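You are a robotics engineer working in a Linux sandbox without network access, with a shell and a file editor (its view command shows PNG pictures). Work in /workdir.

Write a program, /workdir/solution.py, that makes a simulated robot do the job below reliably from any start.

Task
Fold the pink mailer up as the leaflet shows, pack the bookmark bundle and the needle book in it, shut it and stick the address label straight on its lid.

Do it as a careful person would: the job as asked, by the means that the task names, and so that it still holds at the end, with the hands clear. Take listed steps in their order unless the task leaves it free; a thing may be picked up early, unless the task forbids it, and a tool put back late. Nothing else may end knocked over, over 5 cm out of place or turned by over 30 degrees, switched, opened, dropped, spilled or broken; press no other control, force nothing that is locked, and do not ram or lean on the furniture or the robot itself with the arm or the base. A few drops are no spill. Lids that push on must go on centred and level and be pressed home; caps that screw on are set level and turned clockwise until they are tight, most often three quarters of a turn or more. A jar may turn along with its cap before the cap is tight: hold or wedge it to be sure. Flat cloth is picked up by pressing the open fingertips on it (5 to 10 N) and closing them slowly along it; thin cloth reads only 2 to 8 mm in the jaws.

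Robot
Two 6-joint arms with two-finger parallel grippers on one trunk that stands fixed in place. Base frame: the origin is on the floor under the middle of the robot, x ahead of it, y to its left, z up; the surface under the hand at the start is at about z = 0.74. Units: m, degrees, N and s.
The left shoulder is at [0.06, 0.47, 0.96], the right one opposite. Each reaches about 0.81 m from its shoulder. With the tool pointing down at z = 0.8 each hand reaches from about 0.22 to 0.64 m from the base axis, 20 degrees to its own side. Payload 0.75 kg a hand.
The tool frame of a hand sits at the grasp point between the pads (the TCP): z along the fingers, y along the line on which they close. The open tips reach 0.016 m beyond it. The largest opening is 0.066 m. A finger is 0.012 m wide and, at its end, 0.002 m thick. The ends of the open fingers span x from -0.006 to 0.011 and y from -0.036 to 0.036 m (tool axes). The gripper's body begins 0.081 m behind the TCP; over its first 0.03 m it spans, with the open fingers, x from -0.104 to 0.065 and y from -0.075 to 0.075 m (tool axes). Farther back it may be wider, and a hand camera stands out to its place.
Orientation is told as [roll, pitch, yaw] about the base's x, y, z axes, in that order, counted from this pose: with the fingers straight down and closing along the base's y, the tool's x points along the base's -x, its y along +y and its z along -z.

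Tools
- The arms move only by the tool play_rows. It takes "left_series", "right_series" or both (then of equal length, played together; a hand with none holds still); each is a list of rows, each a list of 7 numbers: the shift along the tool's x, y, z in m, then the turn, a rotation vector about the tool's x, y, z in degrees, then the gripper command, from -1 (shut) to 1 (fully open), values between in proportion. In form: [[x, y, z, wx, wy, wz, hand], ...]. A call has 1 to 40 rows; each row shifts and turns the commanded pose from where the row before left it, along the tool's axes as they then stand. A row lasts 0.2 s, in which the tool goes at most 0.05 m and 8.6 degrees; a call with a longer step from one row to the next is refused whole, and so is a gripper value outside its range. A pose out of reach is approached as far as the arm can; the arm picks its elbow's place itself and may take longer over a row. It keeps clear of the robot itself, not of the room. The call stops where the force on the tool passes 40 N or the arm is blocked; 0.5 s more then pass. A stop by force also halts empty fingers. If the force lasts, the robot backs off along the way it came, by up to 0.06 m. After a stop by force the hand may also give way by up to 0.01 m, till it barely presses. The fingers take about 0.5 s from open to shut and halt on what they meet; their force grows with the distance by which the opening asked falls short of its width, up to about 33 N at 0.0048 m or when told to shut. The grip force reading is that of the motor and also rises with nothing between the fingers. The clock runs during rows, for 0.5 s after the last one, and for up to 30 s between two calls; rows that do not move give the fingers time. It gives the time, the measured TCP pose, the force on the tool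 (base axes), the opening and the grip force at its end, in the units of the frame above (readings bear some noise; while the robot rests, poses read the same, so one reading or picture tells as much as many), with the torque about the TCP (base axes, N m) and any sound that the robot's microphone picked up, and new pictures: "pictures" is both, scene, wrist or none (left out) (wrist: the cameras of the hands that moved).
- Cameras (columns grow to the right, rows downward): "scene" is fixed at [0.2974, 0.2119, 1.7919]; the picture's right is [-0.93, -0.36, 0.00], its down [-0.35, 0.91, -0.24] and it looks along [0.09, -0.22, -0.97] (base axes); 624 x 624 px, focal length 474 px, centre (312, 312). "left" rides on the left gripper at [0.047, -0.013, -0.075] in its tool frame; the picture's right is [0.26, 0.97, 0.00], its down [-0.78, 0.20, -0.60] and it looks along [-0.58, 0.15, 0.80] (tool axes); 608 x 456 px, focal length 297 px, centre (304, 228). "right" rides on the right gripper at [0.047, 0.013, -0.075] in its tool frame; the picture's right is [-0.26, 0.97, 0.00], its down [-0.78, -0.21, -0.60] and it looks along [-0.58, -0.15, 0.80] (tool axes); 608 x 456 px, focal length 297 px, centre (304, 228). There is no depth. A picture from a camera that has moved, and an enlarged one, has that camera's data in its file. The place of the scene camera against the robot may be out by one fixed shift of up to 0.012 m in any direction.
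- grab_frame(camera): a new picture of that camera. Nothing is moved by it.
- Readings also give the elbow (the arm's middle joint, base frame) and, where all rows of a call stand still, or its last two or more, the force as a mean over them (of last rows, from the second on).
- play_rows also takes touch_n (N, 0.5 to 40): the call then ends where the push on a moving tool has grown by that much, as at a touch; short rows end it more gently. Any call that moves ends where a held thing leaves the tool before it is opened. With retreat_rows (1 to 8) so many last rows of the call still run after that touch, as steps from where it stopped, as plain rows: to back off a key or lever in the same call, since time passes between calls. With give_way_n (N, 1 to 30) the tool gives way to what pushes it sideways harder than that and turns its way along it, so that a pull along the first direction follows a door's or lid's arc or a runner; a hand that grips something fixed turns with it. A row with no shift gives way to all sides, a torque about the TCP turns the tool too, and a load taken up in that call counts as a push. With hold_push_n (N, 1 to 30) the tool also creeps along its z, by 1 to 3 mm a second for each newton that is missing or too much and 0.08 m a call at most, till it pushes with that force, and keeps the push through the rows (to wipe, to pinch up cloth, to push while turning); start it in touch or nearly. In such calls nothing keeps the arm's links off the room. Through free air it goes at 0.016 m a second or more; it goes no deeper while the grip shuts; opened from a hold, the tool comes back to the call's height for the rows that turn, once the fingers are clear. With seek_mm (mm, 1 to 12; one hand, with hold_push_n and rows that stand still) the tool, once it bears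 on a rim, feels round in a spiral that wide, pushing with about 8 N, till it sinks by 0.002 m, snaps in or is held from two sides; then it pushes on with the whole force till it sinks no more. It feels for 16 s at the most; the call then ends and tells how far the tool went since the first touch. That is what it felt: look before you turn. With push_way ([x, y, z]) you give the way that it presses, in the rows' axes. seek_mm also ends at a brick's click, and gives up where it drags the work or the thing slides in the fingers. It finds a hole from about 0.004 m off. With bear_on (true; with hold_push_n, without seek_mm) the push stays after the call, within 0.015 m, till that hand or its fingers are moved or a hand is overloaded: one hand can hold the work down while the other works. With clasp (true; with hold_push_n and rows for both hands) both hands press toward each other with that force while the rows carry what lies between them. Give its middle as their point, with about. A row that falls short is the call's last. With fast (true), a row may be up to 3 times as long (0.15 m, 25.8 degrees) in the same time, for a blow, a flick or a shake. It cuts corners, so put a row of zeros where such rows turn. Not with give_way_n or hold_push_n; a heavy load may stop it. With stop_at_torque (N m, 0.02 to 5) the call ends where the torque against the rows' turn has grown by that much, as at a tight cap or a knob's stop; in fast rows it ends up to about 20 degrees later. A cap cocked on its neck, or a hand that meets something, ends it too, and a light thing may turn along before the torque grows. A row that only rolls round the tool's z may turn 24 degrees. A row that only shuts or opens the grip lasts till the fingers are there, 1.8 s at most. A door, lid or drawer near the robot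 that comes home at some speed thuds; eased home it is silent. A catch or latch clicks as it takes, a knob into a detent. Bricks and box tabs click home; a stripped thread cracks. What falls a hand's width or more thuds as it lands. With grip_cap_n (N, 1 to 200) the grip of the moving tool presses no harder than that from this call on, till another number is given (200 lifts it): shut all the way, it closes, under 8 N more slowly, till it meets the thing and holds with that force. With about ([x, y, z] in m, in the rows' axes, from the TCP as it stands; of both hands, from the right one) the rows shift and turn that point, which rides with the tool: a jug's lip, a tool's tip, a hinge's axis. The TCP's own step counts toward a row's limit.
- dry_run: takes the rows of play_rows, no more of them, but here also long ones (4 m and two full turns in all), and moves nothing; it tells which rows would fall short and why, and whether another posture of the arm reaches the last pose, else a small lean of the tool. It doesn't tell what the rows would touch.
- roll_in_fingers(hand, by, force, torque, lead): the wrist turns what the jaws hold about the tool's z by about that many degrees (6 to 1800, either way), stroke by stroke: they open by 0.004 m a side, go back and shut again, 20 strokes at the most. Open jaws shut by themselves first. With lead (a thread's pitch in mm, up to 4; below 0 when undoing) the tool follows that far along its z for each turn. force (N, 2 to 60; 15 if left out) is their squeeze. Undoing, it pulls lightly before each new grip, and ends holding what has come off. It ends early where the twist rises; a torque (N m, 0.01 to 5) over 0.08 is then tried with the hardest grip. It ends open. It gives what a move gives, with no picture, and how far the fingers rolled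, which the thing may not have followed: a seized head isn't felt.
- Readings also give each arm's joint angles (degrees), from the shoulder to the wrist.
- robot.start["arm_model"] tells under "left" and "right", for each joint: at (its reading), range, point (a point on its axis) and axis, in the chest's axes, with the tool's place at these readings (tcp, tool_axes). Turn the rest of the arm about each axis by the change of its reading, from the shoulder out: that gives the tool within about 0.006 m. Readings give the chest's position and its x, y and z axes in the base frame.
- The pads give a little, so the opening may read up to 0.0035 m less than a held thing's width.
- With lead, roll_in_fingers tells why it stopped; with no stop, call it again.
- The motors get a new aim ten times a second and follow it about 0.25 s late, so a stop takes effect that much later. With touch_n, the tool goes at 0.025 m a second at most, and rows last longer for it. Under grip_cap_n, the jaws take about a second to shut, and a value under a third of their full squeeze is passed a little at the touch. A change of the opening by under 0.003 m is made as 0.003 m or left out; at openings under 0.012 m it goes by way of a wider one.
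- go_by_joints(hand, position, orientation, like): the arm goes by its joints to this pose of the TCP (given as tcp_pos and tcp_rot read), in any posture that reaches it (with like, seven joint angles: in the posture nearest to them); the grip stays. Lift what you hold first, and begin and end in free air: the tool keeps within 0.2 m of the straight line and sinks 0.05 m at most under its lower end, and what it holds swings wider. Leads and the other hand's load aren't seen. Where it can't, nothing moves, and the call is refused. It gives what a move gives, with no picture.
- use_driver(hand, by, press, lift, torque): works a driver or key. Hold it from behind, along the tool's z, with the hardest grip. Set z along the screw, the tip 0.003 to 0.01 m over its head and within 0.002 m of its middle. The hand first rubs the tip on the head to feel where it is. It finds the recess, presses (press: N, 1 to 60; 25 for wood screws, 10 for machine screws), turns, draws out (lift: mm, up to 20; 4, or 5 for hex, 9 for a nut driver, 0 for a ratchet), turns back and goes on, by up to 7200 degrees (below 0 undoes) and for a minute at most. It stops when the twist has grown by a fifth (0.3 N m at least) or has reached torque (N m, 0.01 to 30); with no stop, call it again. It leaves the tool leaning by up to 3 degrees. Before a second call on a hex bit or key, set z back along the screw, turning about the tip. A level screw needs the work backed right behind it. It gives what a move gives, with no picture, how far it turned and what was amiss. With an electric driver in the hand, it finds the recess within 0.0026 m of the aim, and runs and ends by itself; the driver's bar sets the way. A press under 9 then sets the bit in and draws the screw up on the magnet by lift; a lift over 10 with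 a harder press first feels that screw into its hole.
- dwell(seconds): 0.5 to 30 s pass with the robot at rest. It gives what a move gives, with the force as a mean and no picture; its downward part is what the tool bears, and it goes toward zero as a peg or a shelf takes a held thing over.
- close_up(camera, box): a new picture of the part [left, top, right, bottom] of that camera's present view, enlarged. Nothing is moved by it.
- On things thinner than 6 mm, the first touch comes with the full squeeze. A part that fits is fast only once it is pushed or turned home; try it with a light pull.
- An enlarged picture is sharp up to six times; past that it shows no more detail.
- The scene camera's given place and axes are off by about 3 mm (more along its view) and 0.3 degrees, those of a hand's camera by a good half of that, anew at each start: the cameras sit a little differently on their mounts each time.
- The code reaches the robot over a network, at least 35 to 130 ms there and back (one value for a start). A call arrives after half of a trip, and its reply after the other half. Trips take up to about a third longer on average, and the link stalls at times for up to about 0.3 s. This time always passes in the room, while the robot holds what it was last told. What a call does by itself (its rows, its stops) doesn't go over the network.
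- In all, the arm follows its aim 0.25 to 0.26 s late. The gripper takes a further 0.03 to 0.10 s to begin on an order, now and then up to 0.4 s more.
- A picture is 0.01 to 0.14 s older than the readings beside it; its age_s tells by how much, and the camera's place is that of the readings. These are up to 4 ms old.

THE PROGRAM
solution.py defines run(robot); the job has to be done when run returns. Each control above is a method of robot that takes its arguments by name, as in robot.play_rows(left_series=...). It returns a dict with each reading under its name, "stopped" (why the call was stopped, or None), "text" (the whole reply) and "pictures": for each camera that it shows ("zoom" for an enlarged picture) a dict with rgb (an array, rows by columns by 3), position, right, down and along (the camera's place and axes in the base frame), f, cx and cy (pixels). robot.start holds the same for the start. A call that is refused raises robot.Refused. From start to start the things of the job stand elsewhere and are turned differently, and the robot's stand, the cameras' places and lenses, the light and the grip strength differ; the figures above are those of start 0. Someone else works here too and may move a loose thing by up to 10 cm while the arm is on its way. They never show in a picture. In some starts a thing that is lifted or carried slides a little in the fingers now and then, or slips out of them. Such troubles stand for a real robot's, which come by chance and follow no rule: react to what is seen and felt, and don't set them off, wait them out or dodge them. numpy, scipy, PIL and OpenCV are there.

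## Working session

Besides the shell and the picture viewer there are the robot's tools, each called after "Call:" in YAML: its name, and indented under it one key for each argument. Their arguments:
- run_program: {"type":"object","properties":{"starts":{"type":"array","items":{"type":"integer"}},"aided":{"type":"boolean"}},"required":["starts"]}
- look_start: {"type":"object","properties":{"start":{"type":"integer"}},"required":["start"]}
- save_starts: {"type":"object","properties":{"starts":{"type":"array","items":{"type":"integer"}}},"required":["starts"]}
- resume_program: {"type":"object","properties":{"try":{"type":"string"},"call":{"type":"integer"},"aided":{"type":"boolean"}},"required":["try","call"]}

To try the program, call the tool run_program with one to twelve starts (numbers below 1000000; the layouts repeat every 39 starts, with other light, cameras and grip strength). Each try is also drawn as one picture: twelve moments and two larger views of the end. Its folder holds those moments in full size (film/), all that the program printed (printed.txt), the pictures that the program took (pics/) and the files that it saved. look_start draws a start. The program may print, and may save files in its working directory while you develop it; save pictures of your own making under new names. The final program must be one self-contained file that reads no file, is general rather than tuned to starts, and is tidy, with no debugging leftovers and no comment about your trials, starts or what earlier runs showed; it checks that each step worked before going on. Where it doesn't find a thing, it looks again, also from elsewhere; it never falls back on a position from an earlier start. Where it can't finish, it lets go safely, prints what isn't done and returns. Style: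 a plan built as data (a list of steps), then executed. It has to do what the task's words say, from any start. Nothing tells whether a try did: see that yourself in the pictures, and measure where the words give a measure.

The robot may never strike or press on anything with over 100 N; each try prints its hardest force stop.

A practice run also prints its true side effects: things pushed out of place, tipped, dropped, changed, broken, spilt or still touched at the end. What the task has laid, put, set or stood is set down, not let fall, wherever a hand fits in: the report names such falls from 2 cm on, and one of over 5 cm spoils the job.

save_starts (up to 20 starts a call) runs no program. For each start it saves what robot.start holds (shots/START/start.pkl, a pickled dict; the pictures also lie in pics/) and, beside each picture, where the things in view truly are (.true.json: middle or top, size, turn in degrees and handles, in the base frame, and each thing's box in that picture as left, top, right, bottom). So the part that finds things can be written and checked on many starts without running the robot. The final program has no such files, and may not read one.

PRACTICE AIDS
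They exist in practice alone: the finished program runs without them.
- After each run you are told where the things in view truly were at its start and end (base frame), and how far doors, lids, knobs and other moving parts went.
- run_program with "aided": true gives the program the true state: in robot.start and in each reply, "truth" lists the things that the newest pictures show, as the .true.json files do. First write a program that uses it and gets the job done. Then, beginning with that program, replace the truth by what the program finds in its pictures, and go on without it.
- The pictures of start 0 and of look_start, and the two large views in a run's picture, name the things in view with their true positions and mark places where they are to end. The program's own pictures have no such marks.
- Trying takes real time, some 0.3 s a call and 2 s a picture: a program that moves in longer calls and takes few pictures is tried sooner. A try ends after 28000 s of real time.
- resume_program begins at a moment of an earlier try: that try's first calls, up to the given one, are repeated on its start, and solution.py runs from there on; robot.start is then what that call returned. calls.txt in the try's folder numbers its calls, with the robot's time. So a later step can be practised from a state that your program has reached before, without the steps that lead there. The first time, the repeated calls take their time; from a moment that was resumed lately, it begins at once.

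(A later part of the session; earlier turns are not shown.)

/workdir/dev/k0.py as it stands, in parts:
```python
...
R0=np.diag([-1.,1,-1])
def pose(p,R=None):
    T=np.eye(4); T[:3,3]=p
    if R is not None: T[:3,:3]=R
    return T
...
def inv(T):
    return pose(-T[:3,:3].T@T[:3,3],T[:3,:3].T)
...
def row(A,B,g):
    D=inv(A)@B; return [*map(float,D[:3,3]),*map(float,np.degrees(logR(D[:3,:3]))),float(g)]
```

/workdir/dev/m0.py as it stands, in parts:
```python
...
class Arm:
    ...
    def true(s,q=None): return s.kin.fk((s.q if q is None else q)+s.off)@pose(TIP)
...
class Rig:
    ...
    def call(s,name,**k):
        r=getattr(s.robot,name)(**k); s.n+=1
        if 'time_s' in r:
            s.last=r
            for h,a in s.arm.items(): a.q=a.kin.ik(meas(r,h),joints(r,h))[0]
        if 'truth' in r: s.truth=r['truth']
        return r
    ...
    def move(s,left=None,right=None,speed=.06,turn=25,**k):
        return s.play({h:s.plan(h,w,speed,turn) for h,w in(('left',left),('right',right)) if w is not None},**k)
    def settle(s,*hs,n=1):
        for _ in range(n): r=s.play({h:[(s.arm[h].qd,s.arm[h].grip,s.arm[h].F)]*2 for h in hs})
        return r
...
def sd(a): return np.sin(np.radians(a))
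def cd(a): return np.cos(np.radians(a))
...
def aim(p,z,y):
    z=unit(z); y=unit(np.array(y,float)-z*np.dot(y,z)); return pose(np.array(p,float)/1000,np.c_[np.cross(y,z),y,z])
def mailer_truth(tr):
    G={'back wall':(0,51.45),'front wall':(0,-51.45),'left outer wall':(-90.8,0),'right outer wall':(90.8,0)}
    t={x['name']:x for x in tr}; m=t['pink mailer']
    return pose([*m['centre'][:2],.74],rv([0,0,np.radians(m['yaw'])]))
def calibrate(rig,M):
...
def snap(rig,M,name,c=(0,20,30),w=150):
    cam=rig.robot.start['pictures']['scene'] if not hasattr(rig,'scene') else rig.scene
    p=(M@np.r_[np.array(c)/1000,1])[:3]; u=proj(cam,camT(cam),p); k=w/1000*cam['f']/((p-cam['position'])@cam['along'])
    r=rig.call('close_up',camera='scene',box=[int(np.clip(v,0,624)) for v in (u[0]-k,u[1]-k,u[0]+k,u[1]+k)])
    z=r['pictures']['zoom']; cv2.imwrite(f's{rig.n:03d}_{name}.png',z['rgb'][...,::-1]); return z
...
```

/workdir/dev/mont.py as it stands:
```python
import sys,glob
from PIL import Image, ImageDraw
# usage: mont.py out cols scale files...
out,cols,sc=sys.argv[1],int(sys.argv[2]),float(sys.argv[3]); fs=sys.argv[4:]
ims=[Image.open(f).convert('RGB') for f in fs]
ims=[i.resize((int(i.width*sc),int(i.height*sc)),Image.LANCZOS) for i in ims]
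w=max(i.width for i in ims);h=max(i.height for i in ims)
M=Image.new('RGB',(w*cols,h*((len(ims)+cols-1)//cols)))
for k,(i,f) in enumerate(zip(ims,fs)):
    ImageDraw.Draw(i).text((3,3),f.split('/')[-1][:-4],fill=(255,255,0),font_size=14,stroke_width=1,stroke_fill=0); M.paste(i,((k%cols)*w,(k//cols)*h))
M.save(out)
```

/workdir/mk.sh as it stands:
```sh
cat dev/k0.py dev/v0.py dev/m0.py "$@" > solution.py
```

```bash
cd /workdir/runs; cd $(ls -d 0* | tail -1); head -9 printed.txt | cut -c1-250; python3 /workdir/dev/mont.py /workdir/tmp/a.png 5 0.5 $(ls s0*.png | tail -n +3| head -10)
```

```text
left [ 1.7  -0.06  0.25 -3.86 -0.96  2.33] [-1.  -0.3  2.4]
right [-0.19 -0.42  0.62  1.97 -2.5  -1.04] [-0.2  0.   1.8]
cal cost 66.65717730559409 [-0.0013  0.0016  0.0049]
9 above BW=-0 FW=0 LBE=0 LFE=-0 LIW=-0 LLW=0 LOW=-0 LWT=-0 L=-0 RFE=-0 ROW=-0 | [0.38, 0.101, 0.741] -79.0 t0 [-1.  -0.1 -1.1] [ 1.1 -0.8 -0.6] [7.3, -4.2, -7.4] [-2.4, -9.8, 2.6]
12 down BW=0 FW=0 LBE=0 LFE=0 LIW=-0 LLW=-0 LOW=0 LWT=-0 L=-0 RFE=-0 ROW=0 | [0.38, 0.101, 0.741] -79.0 t0 [ 0.8 -0.3  1.2] [-0.3 -0.2  0.3] [-2.3, 0.6, 9.7] [-3.7, -9.8, 4.2]
15 push BW=0 FW=0 LBE=0 LFE=0 LIW=-0 LLW=0 LOW=0 LWT=-0 RFE=-0 ROW=0 RWT=-0 | [0.38, 0.101, 0.741] -79.0 t0 [ 0.8 -0.3  1.2] [-1.3 -1.5  0.4] [-0.9, -0.1, 10.0] [-4.6, -11.9, 4.7]
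18 lift15 BW=0 FW=0 LBE=0 LFE=0 LIW=-0 LLW=0 LOW=0 LWT=-0 RFE=-0 ROW=0 RWT=-0 | [0.38, 0.101, 0.741] -79.0 t0 [ 0.8 -0.3  1.2] [-1.2 -1.7 -5.7] [-1.8, 1.3, 10.0] [0.7, -0.6, -7.5]
21 lift30 BW=0 FW=0 LBE=0 LFE=0 LIW=-0 LLW=0 LOW=0 LWT=-0 RFE=-0 ROW=0 RWT=-0 | [0.38, 0.101, 0.741] -79.0 t0 [ 0.8 -0.3  1.2] [ 1.3 -1.3 -1.3] [-1.1, 0.3, 9.4] [-6.0, -14.4, 2.4]
24 to60 BW=0 FW=0 LBE=0 LFE=0 LIW=-0 LLW=0 LOW=0 LWT=-0 RFE=-0 ROW=0 RWT=-0 | [0.38, 0.101, 0.741] -79.0 t0 [ 0.9 -0.3  1.2] [-0.9  0.7 -0.2] [-1.2, -1.2, 10.0] [-7.5, -16.1, 1.7]
```

View /workdir/tmp/a.png

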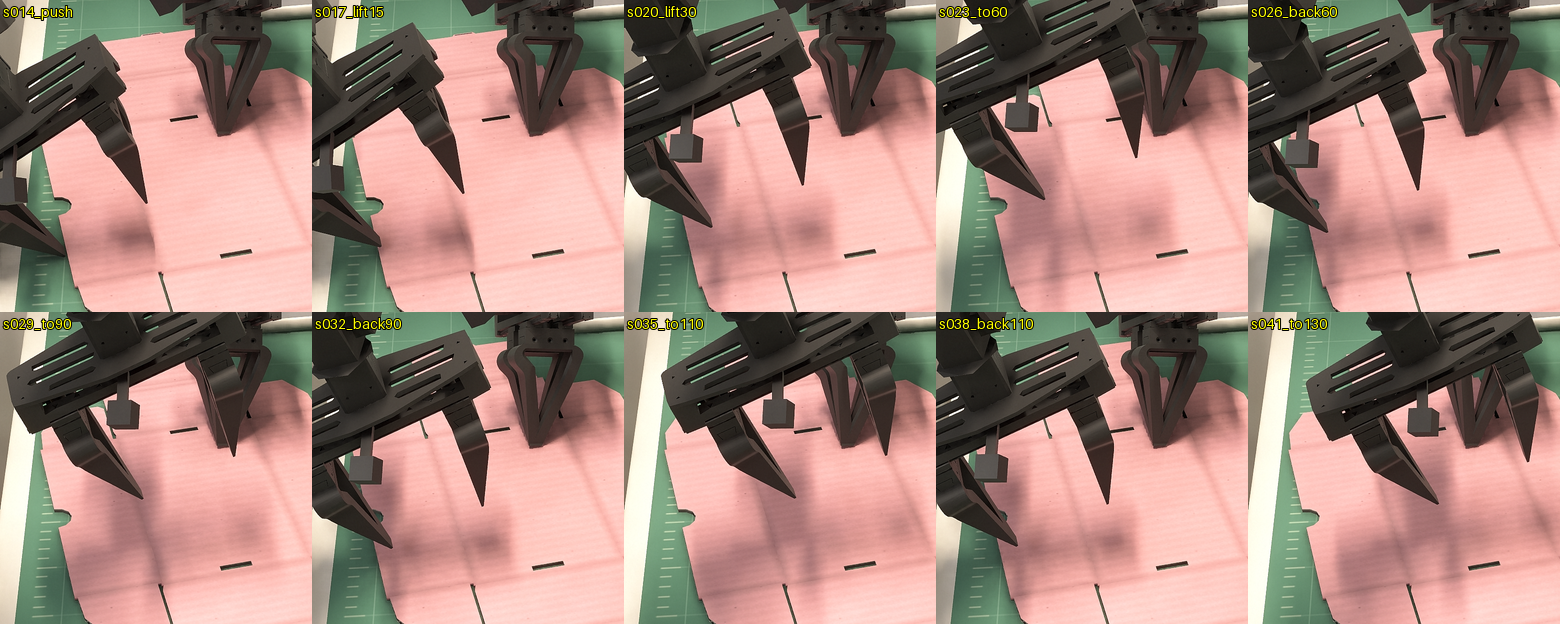

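```bash
cd /workdir; cat > dev/e4.py <<'E'
def run(robot):
    rig=Rig(robot); M=calibrate(rig,mailer_truth(robot.start['truth']))
    def show(tag,c=(0,-40,30),w=110):
        snap(rig,M,tag,c,w); rig.call('grab_frame',camera='scene')
        t={x['name']:x for x in rig.truth}
        print(rig.n,tag,t.get('pink mailer front wall',{}).get('now'),t['pink mailer']['centre'],t['pink mailer']['yaw'],(inv(M)@rig.arm['right'].true()@[0,.033,0,1])[:3].round(4)*1000,rig.last['right_contact_force'])
        return t.get('pink mailer front wall',{}).get('now',0)
    L=lambda z:M@aim((-55,25,z),(.7,-.2,-1),(-1,0,0))
    def R(Y,Z,t=30,X=30):
        return M@aim((X,Y,Z),(0,sd(t),-cd(t)),(0,-1,0))@pose([0,-.033,0])
    rig.move(left=[-1,L(60)],right=[R(-120,90),R(-120,30)],speed=.12,turn=35)
    rig.move(left=[L(8)],right=[R(-118,6)],speed=.04); rig.settle('left','right')
    rig.move(left=[L(3),(0,0,-10)],speed=.02,free=False)
    arc=lambda a,r,t=30:R(-51.5-r*cd(a),r*sd(a),t)
    for t,p in [(30,-106),(50,-106),(10,-106),(30,-103),(50,-102)]:
        rig.move(right=[R(-118,20,t),R(-118,6,t)],speed=.04); rig.settle('right')
        rig.move(right=[R(-118,0,t),(0,0,-2),R(p,0,t)],speed=.02,free=False); rig.settle('right'); show(f'push{t}{p}',(30,-105,5),30)
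        rig.move(right=[(0,0,0),R(p,8,t),R(p+2,16,t)],speed=.02,free=False)
        if show('lift',(30,-105,5),30)>5: break
    rig.move(right=[arc(20,50,t),arc(30,48,20)],speed=.03); show('lift30')
    for top in (60,90,110,130):
        a0=30 if top==60 else 20
        rig.move(right=[arc(a,48,20) for a in range(a0,top+1,10)],speed=.05); show(f'to{top}')
        rig.move(right=[arc(a,48,20) for a in range(top,19,-10)],speed=.06); show(f'back{top}')
    rig.call('dwell',seconds=20); show('wait')
E
sh mk.sh dev/e4.py
cat > last.sh <<'E'
cd /workdir/runs; cd $(ls -d [0-9]* | tail -1); pwd
E
```

```text
(no output)
```

Call:
run_program:
  starts: [24]
  aided: true

```text
start 24: the program crashed; ended at 30 s after 19 calls; force stops 0; side effects: order box is still touched; picture: runs/012_start24/film.png
truly, at the start (base frame, m): pink mailer middle [0.38, 0.101, 0.741], turned -79.0 degrees; bookmark bundle middle [0.538, 0.422, 0.753], turned -84.0 degrees; pink mailer inside top [0.384, 0.102, 0.743], turned -79.0 degrees; needle book middle [0.433, 0.414, 0.753], turned -90.0 degrees; address label middle [0.429, -0.276, 0.815], turned -107.0 degrees; pink mailer right front ear middle [0.322, -0.022, 0.741], turned to -0.0 degrees (shut 90.0, open 0.0); pink mailer right outer wall middle [0.402, -0.017, 0.741], turned to -0.0 degrees (shut 90.0, open 0.0); pink mailer front wall middle [0.301, 0.086, 0.741], turned to 0.0 degrees (shut 90.0, open 0.0); pink mailer right wall top middle [0.409, -0.05, 0.741], turned to -0.0 degrees (shut 90.0, open 0.0); pink mailer right inner wall middle [0.414, -0.081, 0.741], turned to -0.0 degrees (shut 90.0, open 0.0); white order tray middle [0.483, 0.418, 0.746], turned -86.0 degrees; pink mailer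 left lid wing middle [0.519, 0.23, 0.741], turned to 0.0 degrees (shut 90.0, open 0.0); pink mailer left back ear middle [0.437, 0.224, 0.741], turned to 0.0 degrees (shut 90.0, open 0.0); pink mailer left inner wall middle [0.345, 0.283, 0.741], turned to -0.0 degrees (shut 90.0, open 0.0); pink mailer right back ear middle [0.479, 0.008, 0.741], turned to 0.0 degrees (shut 90.0, open 0.0); pink mailer left wall top middle [0.351, 0.252, 0.741], turned to -0.0 degrees (shut 90.0, open 0.0)
truly, at the end (base frame, m): pink mailer middle [0.38, 0.101, 0.741], turned -79.0 degrees; bookmark bundle middle [0.538, 0.422, 0.753], turned -84.0 degrees; pink mailer inside top [0.384, 0.102, 0.743], turned -79.0 degrees; needle book middle [0.433, 0.414, 0.753], turned -90.0 degrees; address label middle [0.429, -0.276, 0.815], turned -107.0 degrees; pink mailer front wall middle [0.301, 0.086, 0.742], turned to -0.0 degrees (shut 90.0, open 0.0); pink mailer left outer wall middle [0.358, 0.219, 0.741], turned to 0.0 degrees (shut 90.0, open 0.0); pink mailer left back ear middle [0.438, 0.224, 0.741], turned to 0.0 degrees (shut 90.0, open 0.0); pink mailer back wall middle [0.46, 0.116, 0.741], turned to 0.0 degrees (shut 90.0, open 0.0); pink mailer left wall top middle [0.351, 0.252, 0.742], turned to -0.0 degrees (shut 90.0, open 0.0); pink mailer right front ear middle [0.322, -0.022, 0.742], turned to -0.0 degrees (shut 90.0, open 0.0); pink mailer left front ear middle [0.281, 0.194, 0.742], turned to 0.0 degrees (shut 90.0, open 0.0); pink mailer left inner wall middle [0.345, 0.283, 0.742], turned to -0.0 degrees (shut 90.0, open 0.0); pink mailer left lid wing middle [0.519, 0.23, 0.742], turned to -0.0 degrees (shut 90.0, open 0.0); pink mailer lid middle [0.538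, 0.131, 0.742], turned to -0.0 degrees (shut 90.0, open 0.0); pink mailer right outer wall middle [0.402, -0.017, 0.742], turned to 0.0 degrees (shut 90.0, open 0.0)
truly, parts that move: pink mailer right front ear turns from 90 (shut) to 0 (open) degrees: -0 at the start, -0 to -0 on the way, -0 at the end; pink mailer right outer wall turns from 90 (shut) to 0 (open) degrees: -0 at the start, -0 to -0 on the way, 0 at the end; pink mailer front wall turns from 90 (shut) to 0 (open) degrees: 0 at the start, 0 to 0 on the way, -0 at the end; pink mailer right wall top turns from 90 (shut) to 0 (open) degrees: -0 at the start, -0 to -0 on the way, -0 at the end; pink mailer right inner wall turns from 90 (shut) to 0 (open) degrees: -0 at the start, -0 to -0 on the way, -0 at the end; pink mailer left lid wing turns from 90 (shut) to 0 (open) degrees: 0 at the start, 0 to 0 on the way, -0 at the end; pink mailer left back ear turns from 90 (shut) to 0 (open) degrees: 0 at the start, 0 to 0 on the way, 0 at the end; pink mailer left inner wall turns from 90 (shut) to 0 (open) degrees: -0 at the start, -0 to -0 on the way, -0 at the end
left [ 1.7  -0.06  0.25 -3.86 -0.96  2.33] [-1.  -0.3  2.4]
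right [-0.19 -0.42  0.62  1.97 -2.5  -1.04] [-0.2  0.   1.8]
cal cost 66.65702831798045 [-0.0013  0.0016  0.0049]
9 ["right hand out of reach, approached as far as the arm can: row 4 (row 4: the arm would meet the robot's body; short by 0.006 m and 0.0 degrees)"]
10 ["right hand out of reach, approached as far as the arm can: row 1 (row 1: the arm would meet the robot's body; short by 0.006 m and 0.0 degrees)"]
11 ["right hand out of reach, approached as far as the arm can: row 1 (row 1: the arm would meet the robot's body; short by 0.005 m and 1.0 degrees)"]
12 ["right hand out of reach, approached as far as the arm can: row 1 (row 1: the arm would meet the robot's body; short by 0.006 m and 1.0 degrees)"]
14 push30-106 -0.0 [0.38, 0.101, 0.741] -79.0 [  32.9 -116.6    8.8] [-0.3, -7.5, 1.9]
17 lift -0.0 [0.38, 0.101, 0.741] -79.0 [  25.4 -116.8   26.9] [0.4, 0.4, -8.1]
18 ["right hand out of reach, approached as far as the arm can: row 2 (row 2: the arm would meet the robot's body; short by 0.015 m and 5.0 degrees)"]
Traceback (most recent call last):
  File "solution.py", line 213, in run
    rig.move(right=[R(-118,20,t),R(-118,6,t)],speed=.04); rig.settle('right')
                                                          ~~~~~~~~~~^^^^^^^^^
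  File "solution.py", line 152, in settle
    for _ in range(n): r=s.play({h:[(s.arm[h].qd,s.arm[h].grip,s.arm[h].F)]*2 for h in hs})
                         ~~~~~~^^^^^^^^^^^^^^^^^^^^^^^^^^^^^^^^^^^^^^^^^^^^^^^^^^^^^^^^^^^^
  File "solution.py", line 126, in play
    r=s.call('play_rows',**ser,**opt)
  File "solution.py", line 103, in call
    r=getattr(s.robot,name)(**k); s.n+=1
Refused: row 1 steps farther than a row can; nothing moved
```

```bash
cd $(sh /workdir/last.sh); head -7 printed.txt | cut -c1-250; python3 /workdir/dev/mont.py /workdir/tmp/a.png 5 0.5 $(ls s0*.png | head -10)
```

```text
left [ 1.7  -0.06  0.25 -3.86 -0.96  2.33] [-1.  -0.3  2.4]
right [-0.19 -0.42  0.62  1.97 -2.5  -1.04] [-0.2  0.   1.8]
cal cost 66.65702831798045 [-0.0013  0.0016  0.0049]
9 ["right hand out of reach, approached as far as the arm can: row 4 (row 4: the arm would meet the robot's body; short by 0.006 m and 0.0 degrees)"]
10 ["right hand out of reach, approached as far as the arm can: row 1 (row 1: the arm would meet the robot's body; short by 0.006 m and 0.0 degrees)"]
11 ["right hand out of reach, approached as far as the arm can: row 1 (row 1: the arm would meet the robot's body; short by 0.005 m and 1.0 degrees)"]
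12 ["right hand out of reach, approached as far as the arm can: row 1 (row 1: the arm would meet the robot's body; short by 0.006 m and 1.0 degrees)"]
```

View /workdir/tmp/a.png

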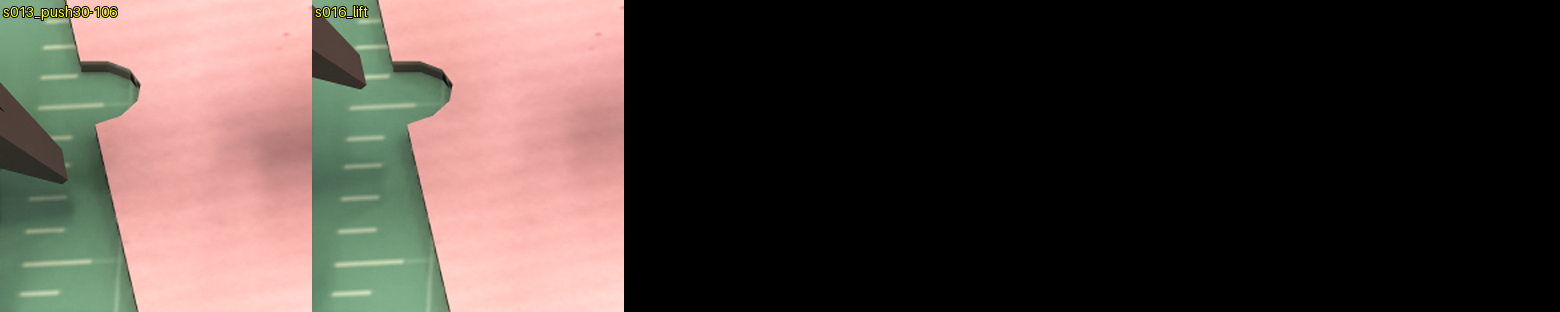

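```bash
cd /workdir; python3 - <<'E'
s=open('dev/e4.py').read()
s=s.replace("X=30","X=60").replace("(30,-105,5)","(60,-105,5)").replace("[(30,-106),(50,-106),(10,-106),(30,-103),(50,-102)]","[(28,-106),(10,-106),(28,-103),(10,-103),(28,-100)]")
s=s.replace("    L=lambda","""    T0=rig.arm['right'].cmd
    for z in (.75,.78,.8,.83,.86,.9,.93):
        for x in np.arange(.3,.05,-.01):
            t=rig.call('dry_run',right_series=[row(T0,pose([.3,-.15,z],R0),1),row(pose([.3,-.15,z],R0),pose([x,-.15,z],R0),1)])['text']
            if 'short' in t: print(z,round(x,3),t[40:110]); break
    L=lambda""")
open('dev/e4.py','w').write(s)
E
sh mk.sh dev/e4.py
```

```text
(no output)
```

Call:
run_program:
  starts: [24]
  aided: true

```text
start 24: the program ran to its end; ended at 113 s after 202 calls; force stops 0; side effects: order box is still touched; picture: runs/013_start24/film.png
truly, at the start (base frame, m): pink mailer middle [0.38, 0.101, 0.741], turned -79.0 degrees; bookmark bundle middle [0.538, 0.422, 0.753], turned -84.0 degrees; pink mailer inside top [0.384, 0.102, 0.743], turned -79.0 degrees; needle book middle [0.433, 0.414, 0.753], turned -90.0 degrees; address label middle [0.429, -0.276, 0.815], turned -107.0 degrees; pink mailer right front ear middle [0.322, -0.022, 0.741], turned to -0.0 degrees (shut 90.0, open 0.0); pink mailer right outer wall middle [0.402, -0.017, 0.741], turned to -0.0 degrees (shut 90.0, open 0.0); pink mailer front wall middle [0.301, 0.086, 0.741], turned to 0.0 degrees (shut 90.0, open 0.0); pink mailer right wall top middle [0.409, -0.05, 0.741], turned to -0.0 degrees (shut 90.0, open 0.0); pink mailer right inner wall middle [0.414, -0.081, 0.741], turned to -0.0 degrees (shut 90.0, open 0.0); white order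 tray middle [0.483, 0.418, 0.746], turned -86.0 degrees; pink mailer left lid wing middle [0.519, 0.23, 0.741], turned to 0.0 degrees (shut 90.0, open 0.0); pink mailer left back ear middle [0.437, 0.224, 0.741], turned to 0.0 degrees (shut 90.0, open 0.0); pink mailer left inner wall middle [0.345, 0.283, 0.741], turned to -0.0 degrees (shut 90.0, open 0.0); pink mailer right back ear middle [0.479, 0.008, 0.741], turned to 0.0 degrees (shut 90.0, open 0.0); pink mailer left wall top middle [0.351, 0.252, 0.741], turned to -0.0 degrees (shut 90.0, open 0.0)
truly, at the end (base frame, m): pink mailer middle [0.381, 0.101, 0.741], turned -79.0 degrees; bookmark bundle middle [0.538, 0.422, 0.753], turned -84.0 degrees; pink mailer inside top [0.385, 0.102, 0.743], turned -79.0 degrees; needle book middle [0.433, 0.414, 0.753], turned -90.0 degrees; address label middle [0.429, -0.276, 0.815], turned -107.0 degrees; pink mailer right front ear middle [0.325, -0.022, 0.742], turned to -0.0 degrees (shut 90.0, open 0.0); pink mailer left outer wall middle [0.357, 0.219, 0.742], turned to 0.0 degrees (shut 90.0, open 0.0); pink mailer front wall middle [0.302, 0.085, 0.742], turned to 0.1 degrees (shut 90.0, open 0.0); pink mailer left back ear middle [0.437, 0.224, 0.742], turned to 0.0 degrees (shut 90.0, open 0.0); pink mailer back wall middle [0.461, 0.117, 0.741], turned to 0.0 degrees (shut 90.0, open 0.0); pink mailer left wall top middle [0.351, 0.251, 0.742], turned to -0.0 degrees (shut 90.0, open 0.0); pink mailer right outer wall middle [0.405, -0.017, 0.742], turned to 0.0 degrees (shut 90.0, open 0.0); pink mailer left front ear middle [0.281, 0.193, 0.742], turned to 0.0 degrees (shut 90.0, open 0.0); pink mailer left inner wall middle [0.345, 0.283, 0.742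], turned to -0.0 degrees (shut 90.0, open 0.0); pink mailer right wall top middle [0.411, -0.049, 0.742], turned to -0.0 degrees (shut 90.0, open 0.0); pink mailer left lid wing middle [0.519, 0.232, 0.742], turned to 0.0 degrees (shut 90.0, open 0.0)
truly, parts that move: pink mailer right front ear turns from 90 (shut) to 0 (open) degrees: -0 at the start, -0 to -0 on the way, -0 at the end; pink mailer right outer wall turns from 90 (shut) to 0 (open) degrees: -0 at the start, -0 to -0 on the way, 0 at the end; pink mailer front wall turns from 90 (shut) to 0 (open) degrees: 0 at the start, 0 to 0.2 on the way, 0.1 at the end; pink mailer right wall top turns from 90 (shut) to 0 (open) degrees: -0 at the start, -0 to -0 on the way, -0 at the end; pink mailer right inner wall turns from 90 (shut) to 0 (open) degrees: -0 at the start, -0 to -0 on the way, -0 at the end; pink mailer left lid wing turns from 90 (shut) to 0 (open) degrees: 0 at the start, 0 to 0 on the way, 0 at the end; pink mailer left back ear turns from 90 (shut) to 0 (open) degrees: 0 at the start, 0 to 0 on the way, 0 at the end; pink mailer left inner wall turns from 90 (shut) to 0 (open) degrees: -0 at the start, -0 to -0 on the way, -0 at the end
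left [ 1.7  -0.05  0.25 -3.85 -0.96  2.33] [-1.  -0.1  2.4]
right [-0.17 -0.39  0.59  1.95 -2.49 -1.01] [-0.3  0.1  1.7]
cal cost 67.83680080608654 [-0.0012  0.0016  0.0048]
0.75 0.23 2: the arm would meet the robot's body; short by 0.006 m and 0.0 degre
0.78 0.2 2: the arm would meet the robot's body; short by 0.004 m and 0.0 degre
0.8 0.19 2: the arm would meet the robot's body; short by 0.003 m and 0.0 degre
0.83 0.18 2: the arm would meet the robot's body; short by 0.006 m and 0.0 degre
133 push28-106 -0.0 [0.38, 0.101, 0.741] -79.0 [  57.  -109.8   -0.1] [-2.8, -1.9, 6.8]
136 lift 0.2 [0.38, 0.101, 0.741] -79.0 [  61.1 -104.8   10.5] [0.4, 0.3, -7.5]
142 push10-106 0.2 [0.38, 0.101, 0.741] -79.0 [  57.8 -110.8   -0.5] [-3.0, -3.3, 5.8]
145 lift 0.2 [0.38, 0.101, 0.741] -79.0 [  61.2 -105.     9.7] [0.2, 0.2, -6.8]
151 push28-103 0.1 [0.38, 0.101, 0.741] -79.0 [  57.6 -107.8   -0.4] [-0.8, -0.3, 4.2]
154 lift 0.1 [0.38, 0.101, 0.741] -79.0 [  61.7 -102.3   12.1] [0.9, 0.2, -7.7]
160 push10-103 0.1 [0.38, 0.101, 0.741] -79.0 [  55.4 -110.1   -0.5] [-2.7, -1.3, 5.9]
163 lift 0.1 [0.381, 0.101, 0.741] -79.0 [  60.4 -103.6    9.9] [0.2, 0.0, -7.9]
169 push28-100 0.1 [0.381, 0.101, 0.741] -79.0 [  56.8 -107.3   -0.3] [-1.4, 0.1, 7.4]
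172 lift 0.1 [0.381, 0.101, 0.741] -79.0 [ 61.9 -99.6  10. ] [0.4, 1.1, -7.2]
175 lift30 0.1 [0.381, 0.101, 0.741] -79.0 [ 61.3 -93.7  23.6] [-6.4, -15.0, 1.7]
178 to60 0.1 [0.381, 0.101, 0.741] -79.0 [ 59.6 -76.   40.5] [-6.5, -15.7, 1.9]
181 back60 0.1 [0.381, 0.101, 0.741] -79.0 [ 58.8 -97.2  17.7] [1.1, 3.2, 4.6]
184 to90 0.1 [0.381, 0.101, 0.741] -79.0 [ 59.7 -52.1  46.5] [-8.2, -17.6, 0.8]
187 back90 0.1 [0.381, 0.101, 0.741] -79.0 [ 59.3 -95.6  18.7] [0.6, 1.6, 4.0]
190 to110 0.1 [0.381, 0.101, 0.741] -79.0 [ 61.1 -35.3  43.4] [-9.4, -18.4, 1.1]
193 back110 0.1 [0.381, 0.101, 0.741] -79.0 [ 58.9 -96.4  15.4] [1.9, 4.5, 2.8]
196 to130 0.1 [0.381, 0.101, 0.741] -79.0 [ 60.  -20.8  37.5] [-11.3, -19.8, 2.0]
199 back130 0.1 [0.381, 0.101, 0.741] -79.0 [ 59.6 -96.4  18.1] [0.1, 3.6, 4.8]
202 wait 0.1 [0.381, 0.101, 0.741] -79.0 [ 61.2 -98.1  13.8] [-0.2, -1.5, 1.7]
```

```bash
cd $(sh /workdir/last.sh); head -14 printed.txt | tail -11 | cut -c1-200; python3 /workdir/dev/mont.py /workdir/tmp/a.png 5 0.5 $(ls s*.png | head -10)
```

```text
0.75 0.23 2: the arm would meet the robot's body; short by 0.006 m and 0.0 degre
0.78 0.2 2: the arm would meet the robot's body; short by 0.004 m and 0.0 degre
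0.8 0.19 2: the arm would meet the robot's body; short by 0.003 m and 0.0 degre
0.83 0.18 2: the arm would meet the robot's body; short by 0.006 m and 0.0 degre
133 push28-106 -0.0 [0.38, 0.101, 0.741] -79.0 [  57.  -109.8   -0.1] [-2.8, -1.9, 6.8]
136 lift 0.2 [0.38, 0.101, 0.741] -79.0 [  61.1 -104.8   10.5] [0.4, 0.3, -7.5]
142 push10-106 0.2 [0.38, 0.101, 0.741] -79.0 [  57.8 -110.8   -0.5] [-3.0, -3.3, 5.8]
145 lift 0.2 [0.38, 0.101, 0.741] -79.0 [  61.2 -105.     9.7] [0.2, 0.2, -6.8]
151 push28-103 0.1 [0.38, 0.101, 0.741] -79.0 [  57.6 -107.8   -0.4] [-0.8, -0.3, 4.2]
154 lift 0.1 [0.38, 0.101, 0.741] -79.0 [  61.7 -102.3   12.1] [0.9, 0.2, -7.7]
160 push10-103 0.1 [0.38, 0.101, 0.741] -79.0 [  55.4 -110.1   -0.5] [-2.7, -1.3, 5.9]
```

View /workdir/tmp/a.png

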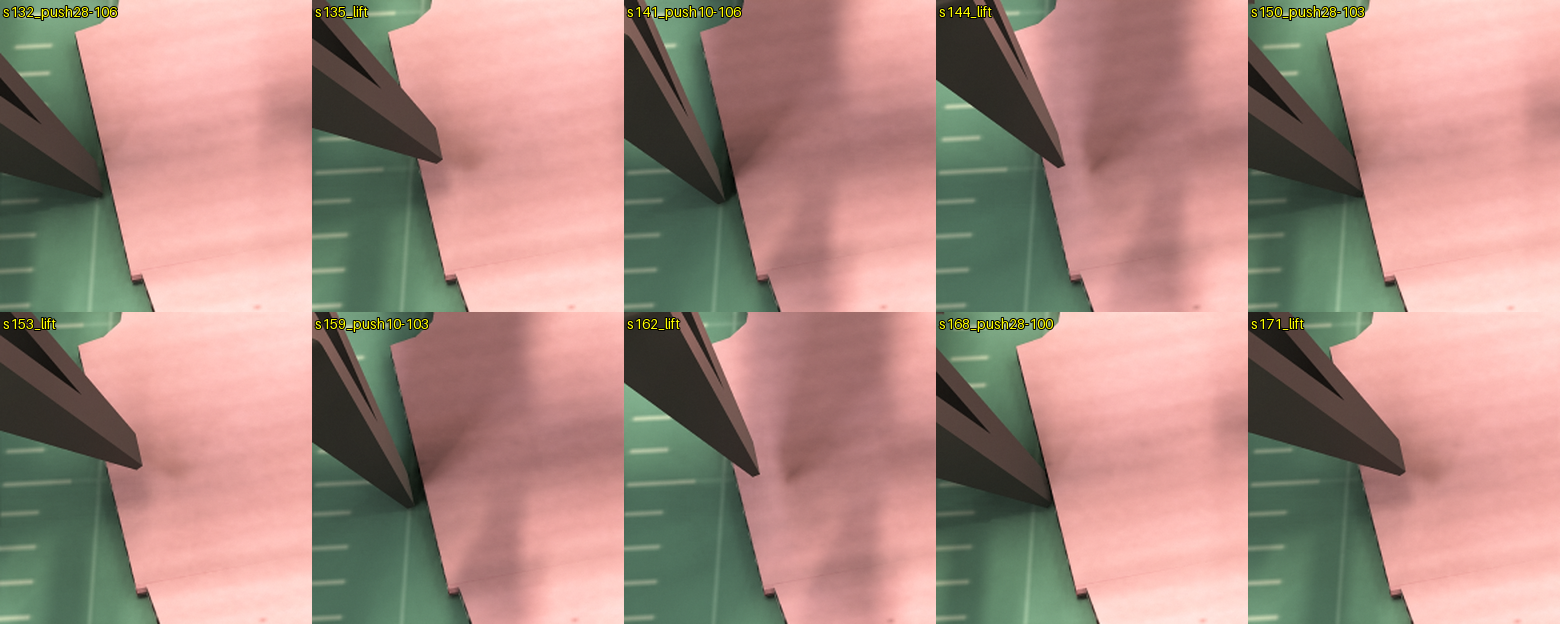

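```bash
cd /workdir; ls; cat mk.sh; wc -l dev/*.py
```

```text
dev
last.sh
mk.sh
pics
runs
shots
solution.py
start0
tmp
cat dev/k0.py dev/v0.py dev/m0.py "$@" > solution.py
   39 dev/e1.py
   22 dev/e2.py
   12 dev/e3.py
   30 dev/e4.py
   12 dev/e5.py
   45 dev/k0.py
  112 dev/m0.py
   11 dev/mont.py
   40 dev/v0.py
  323 total
```

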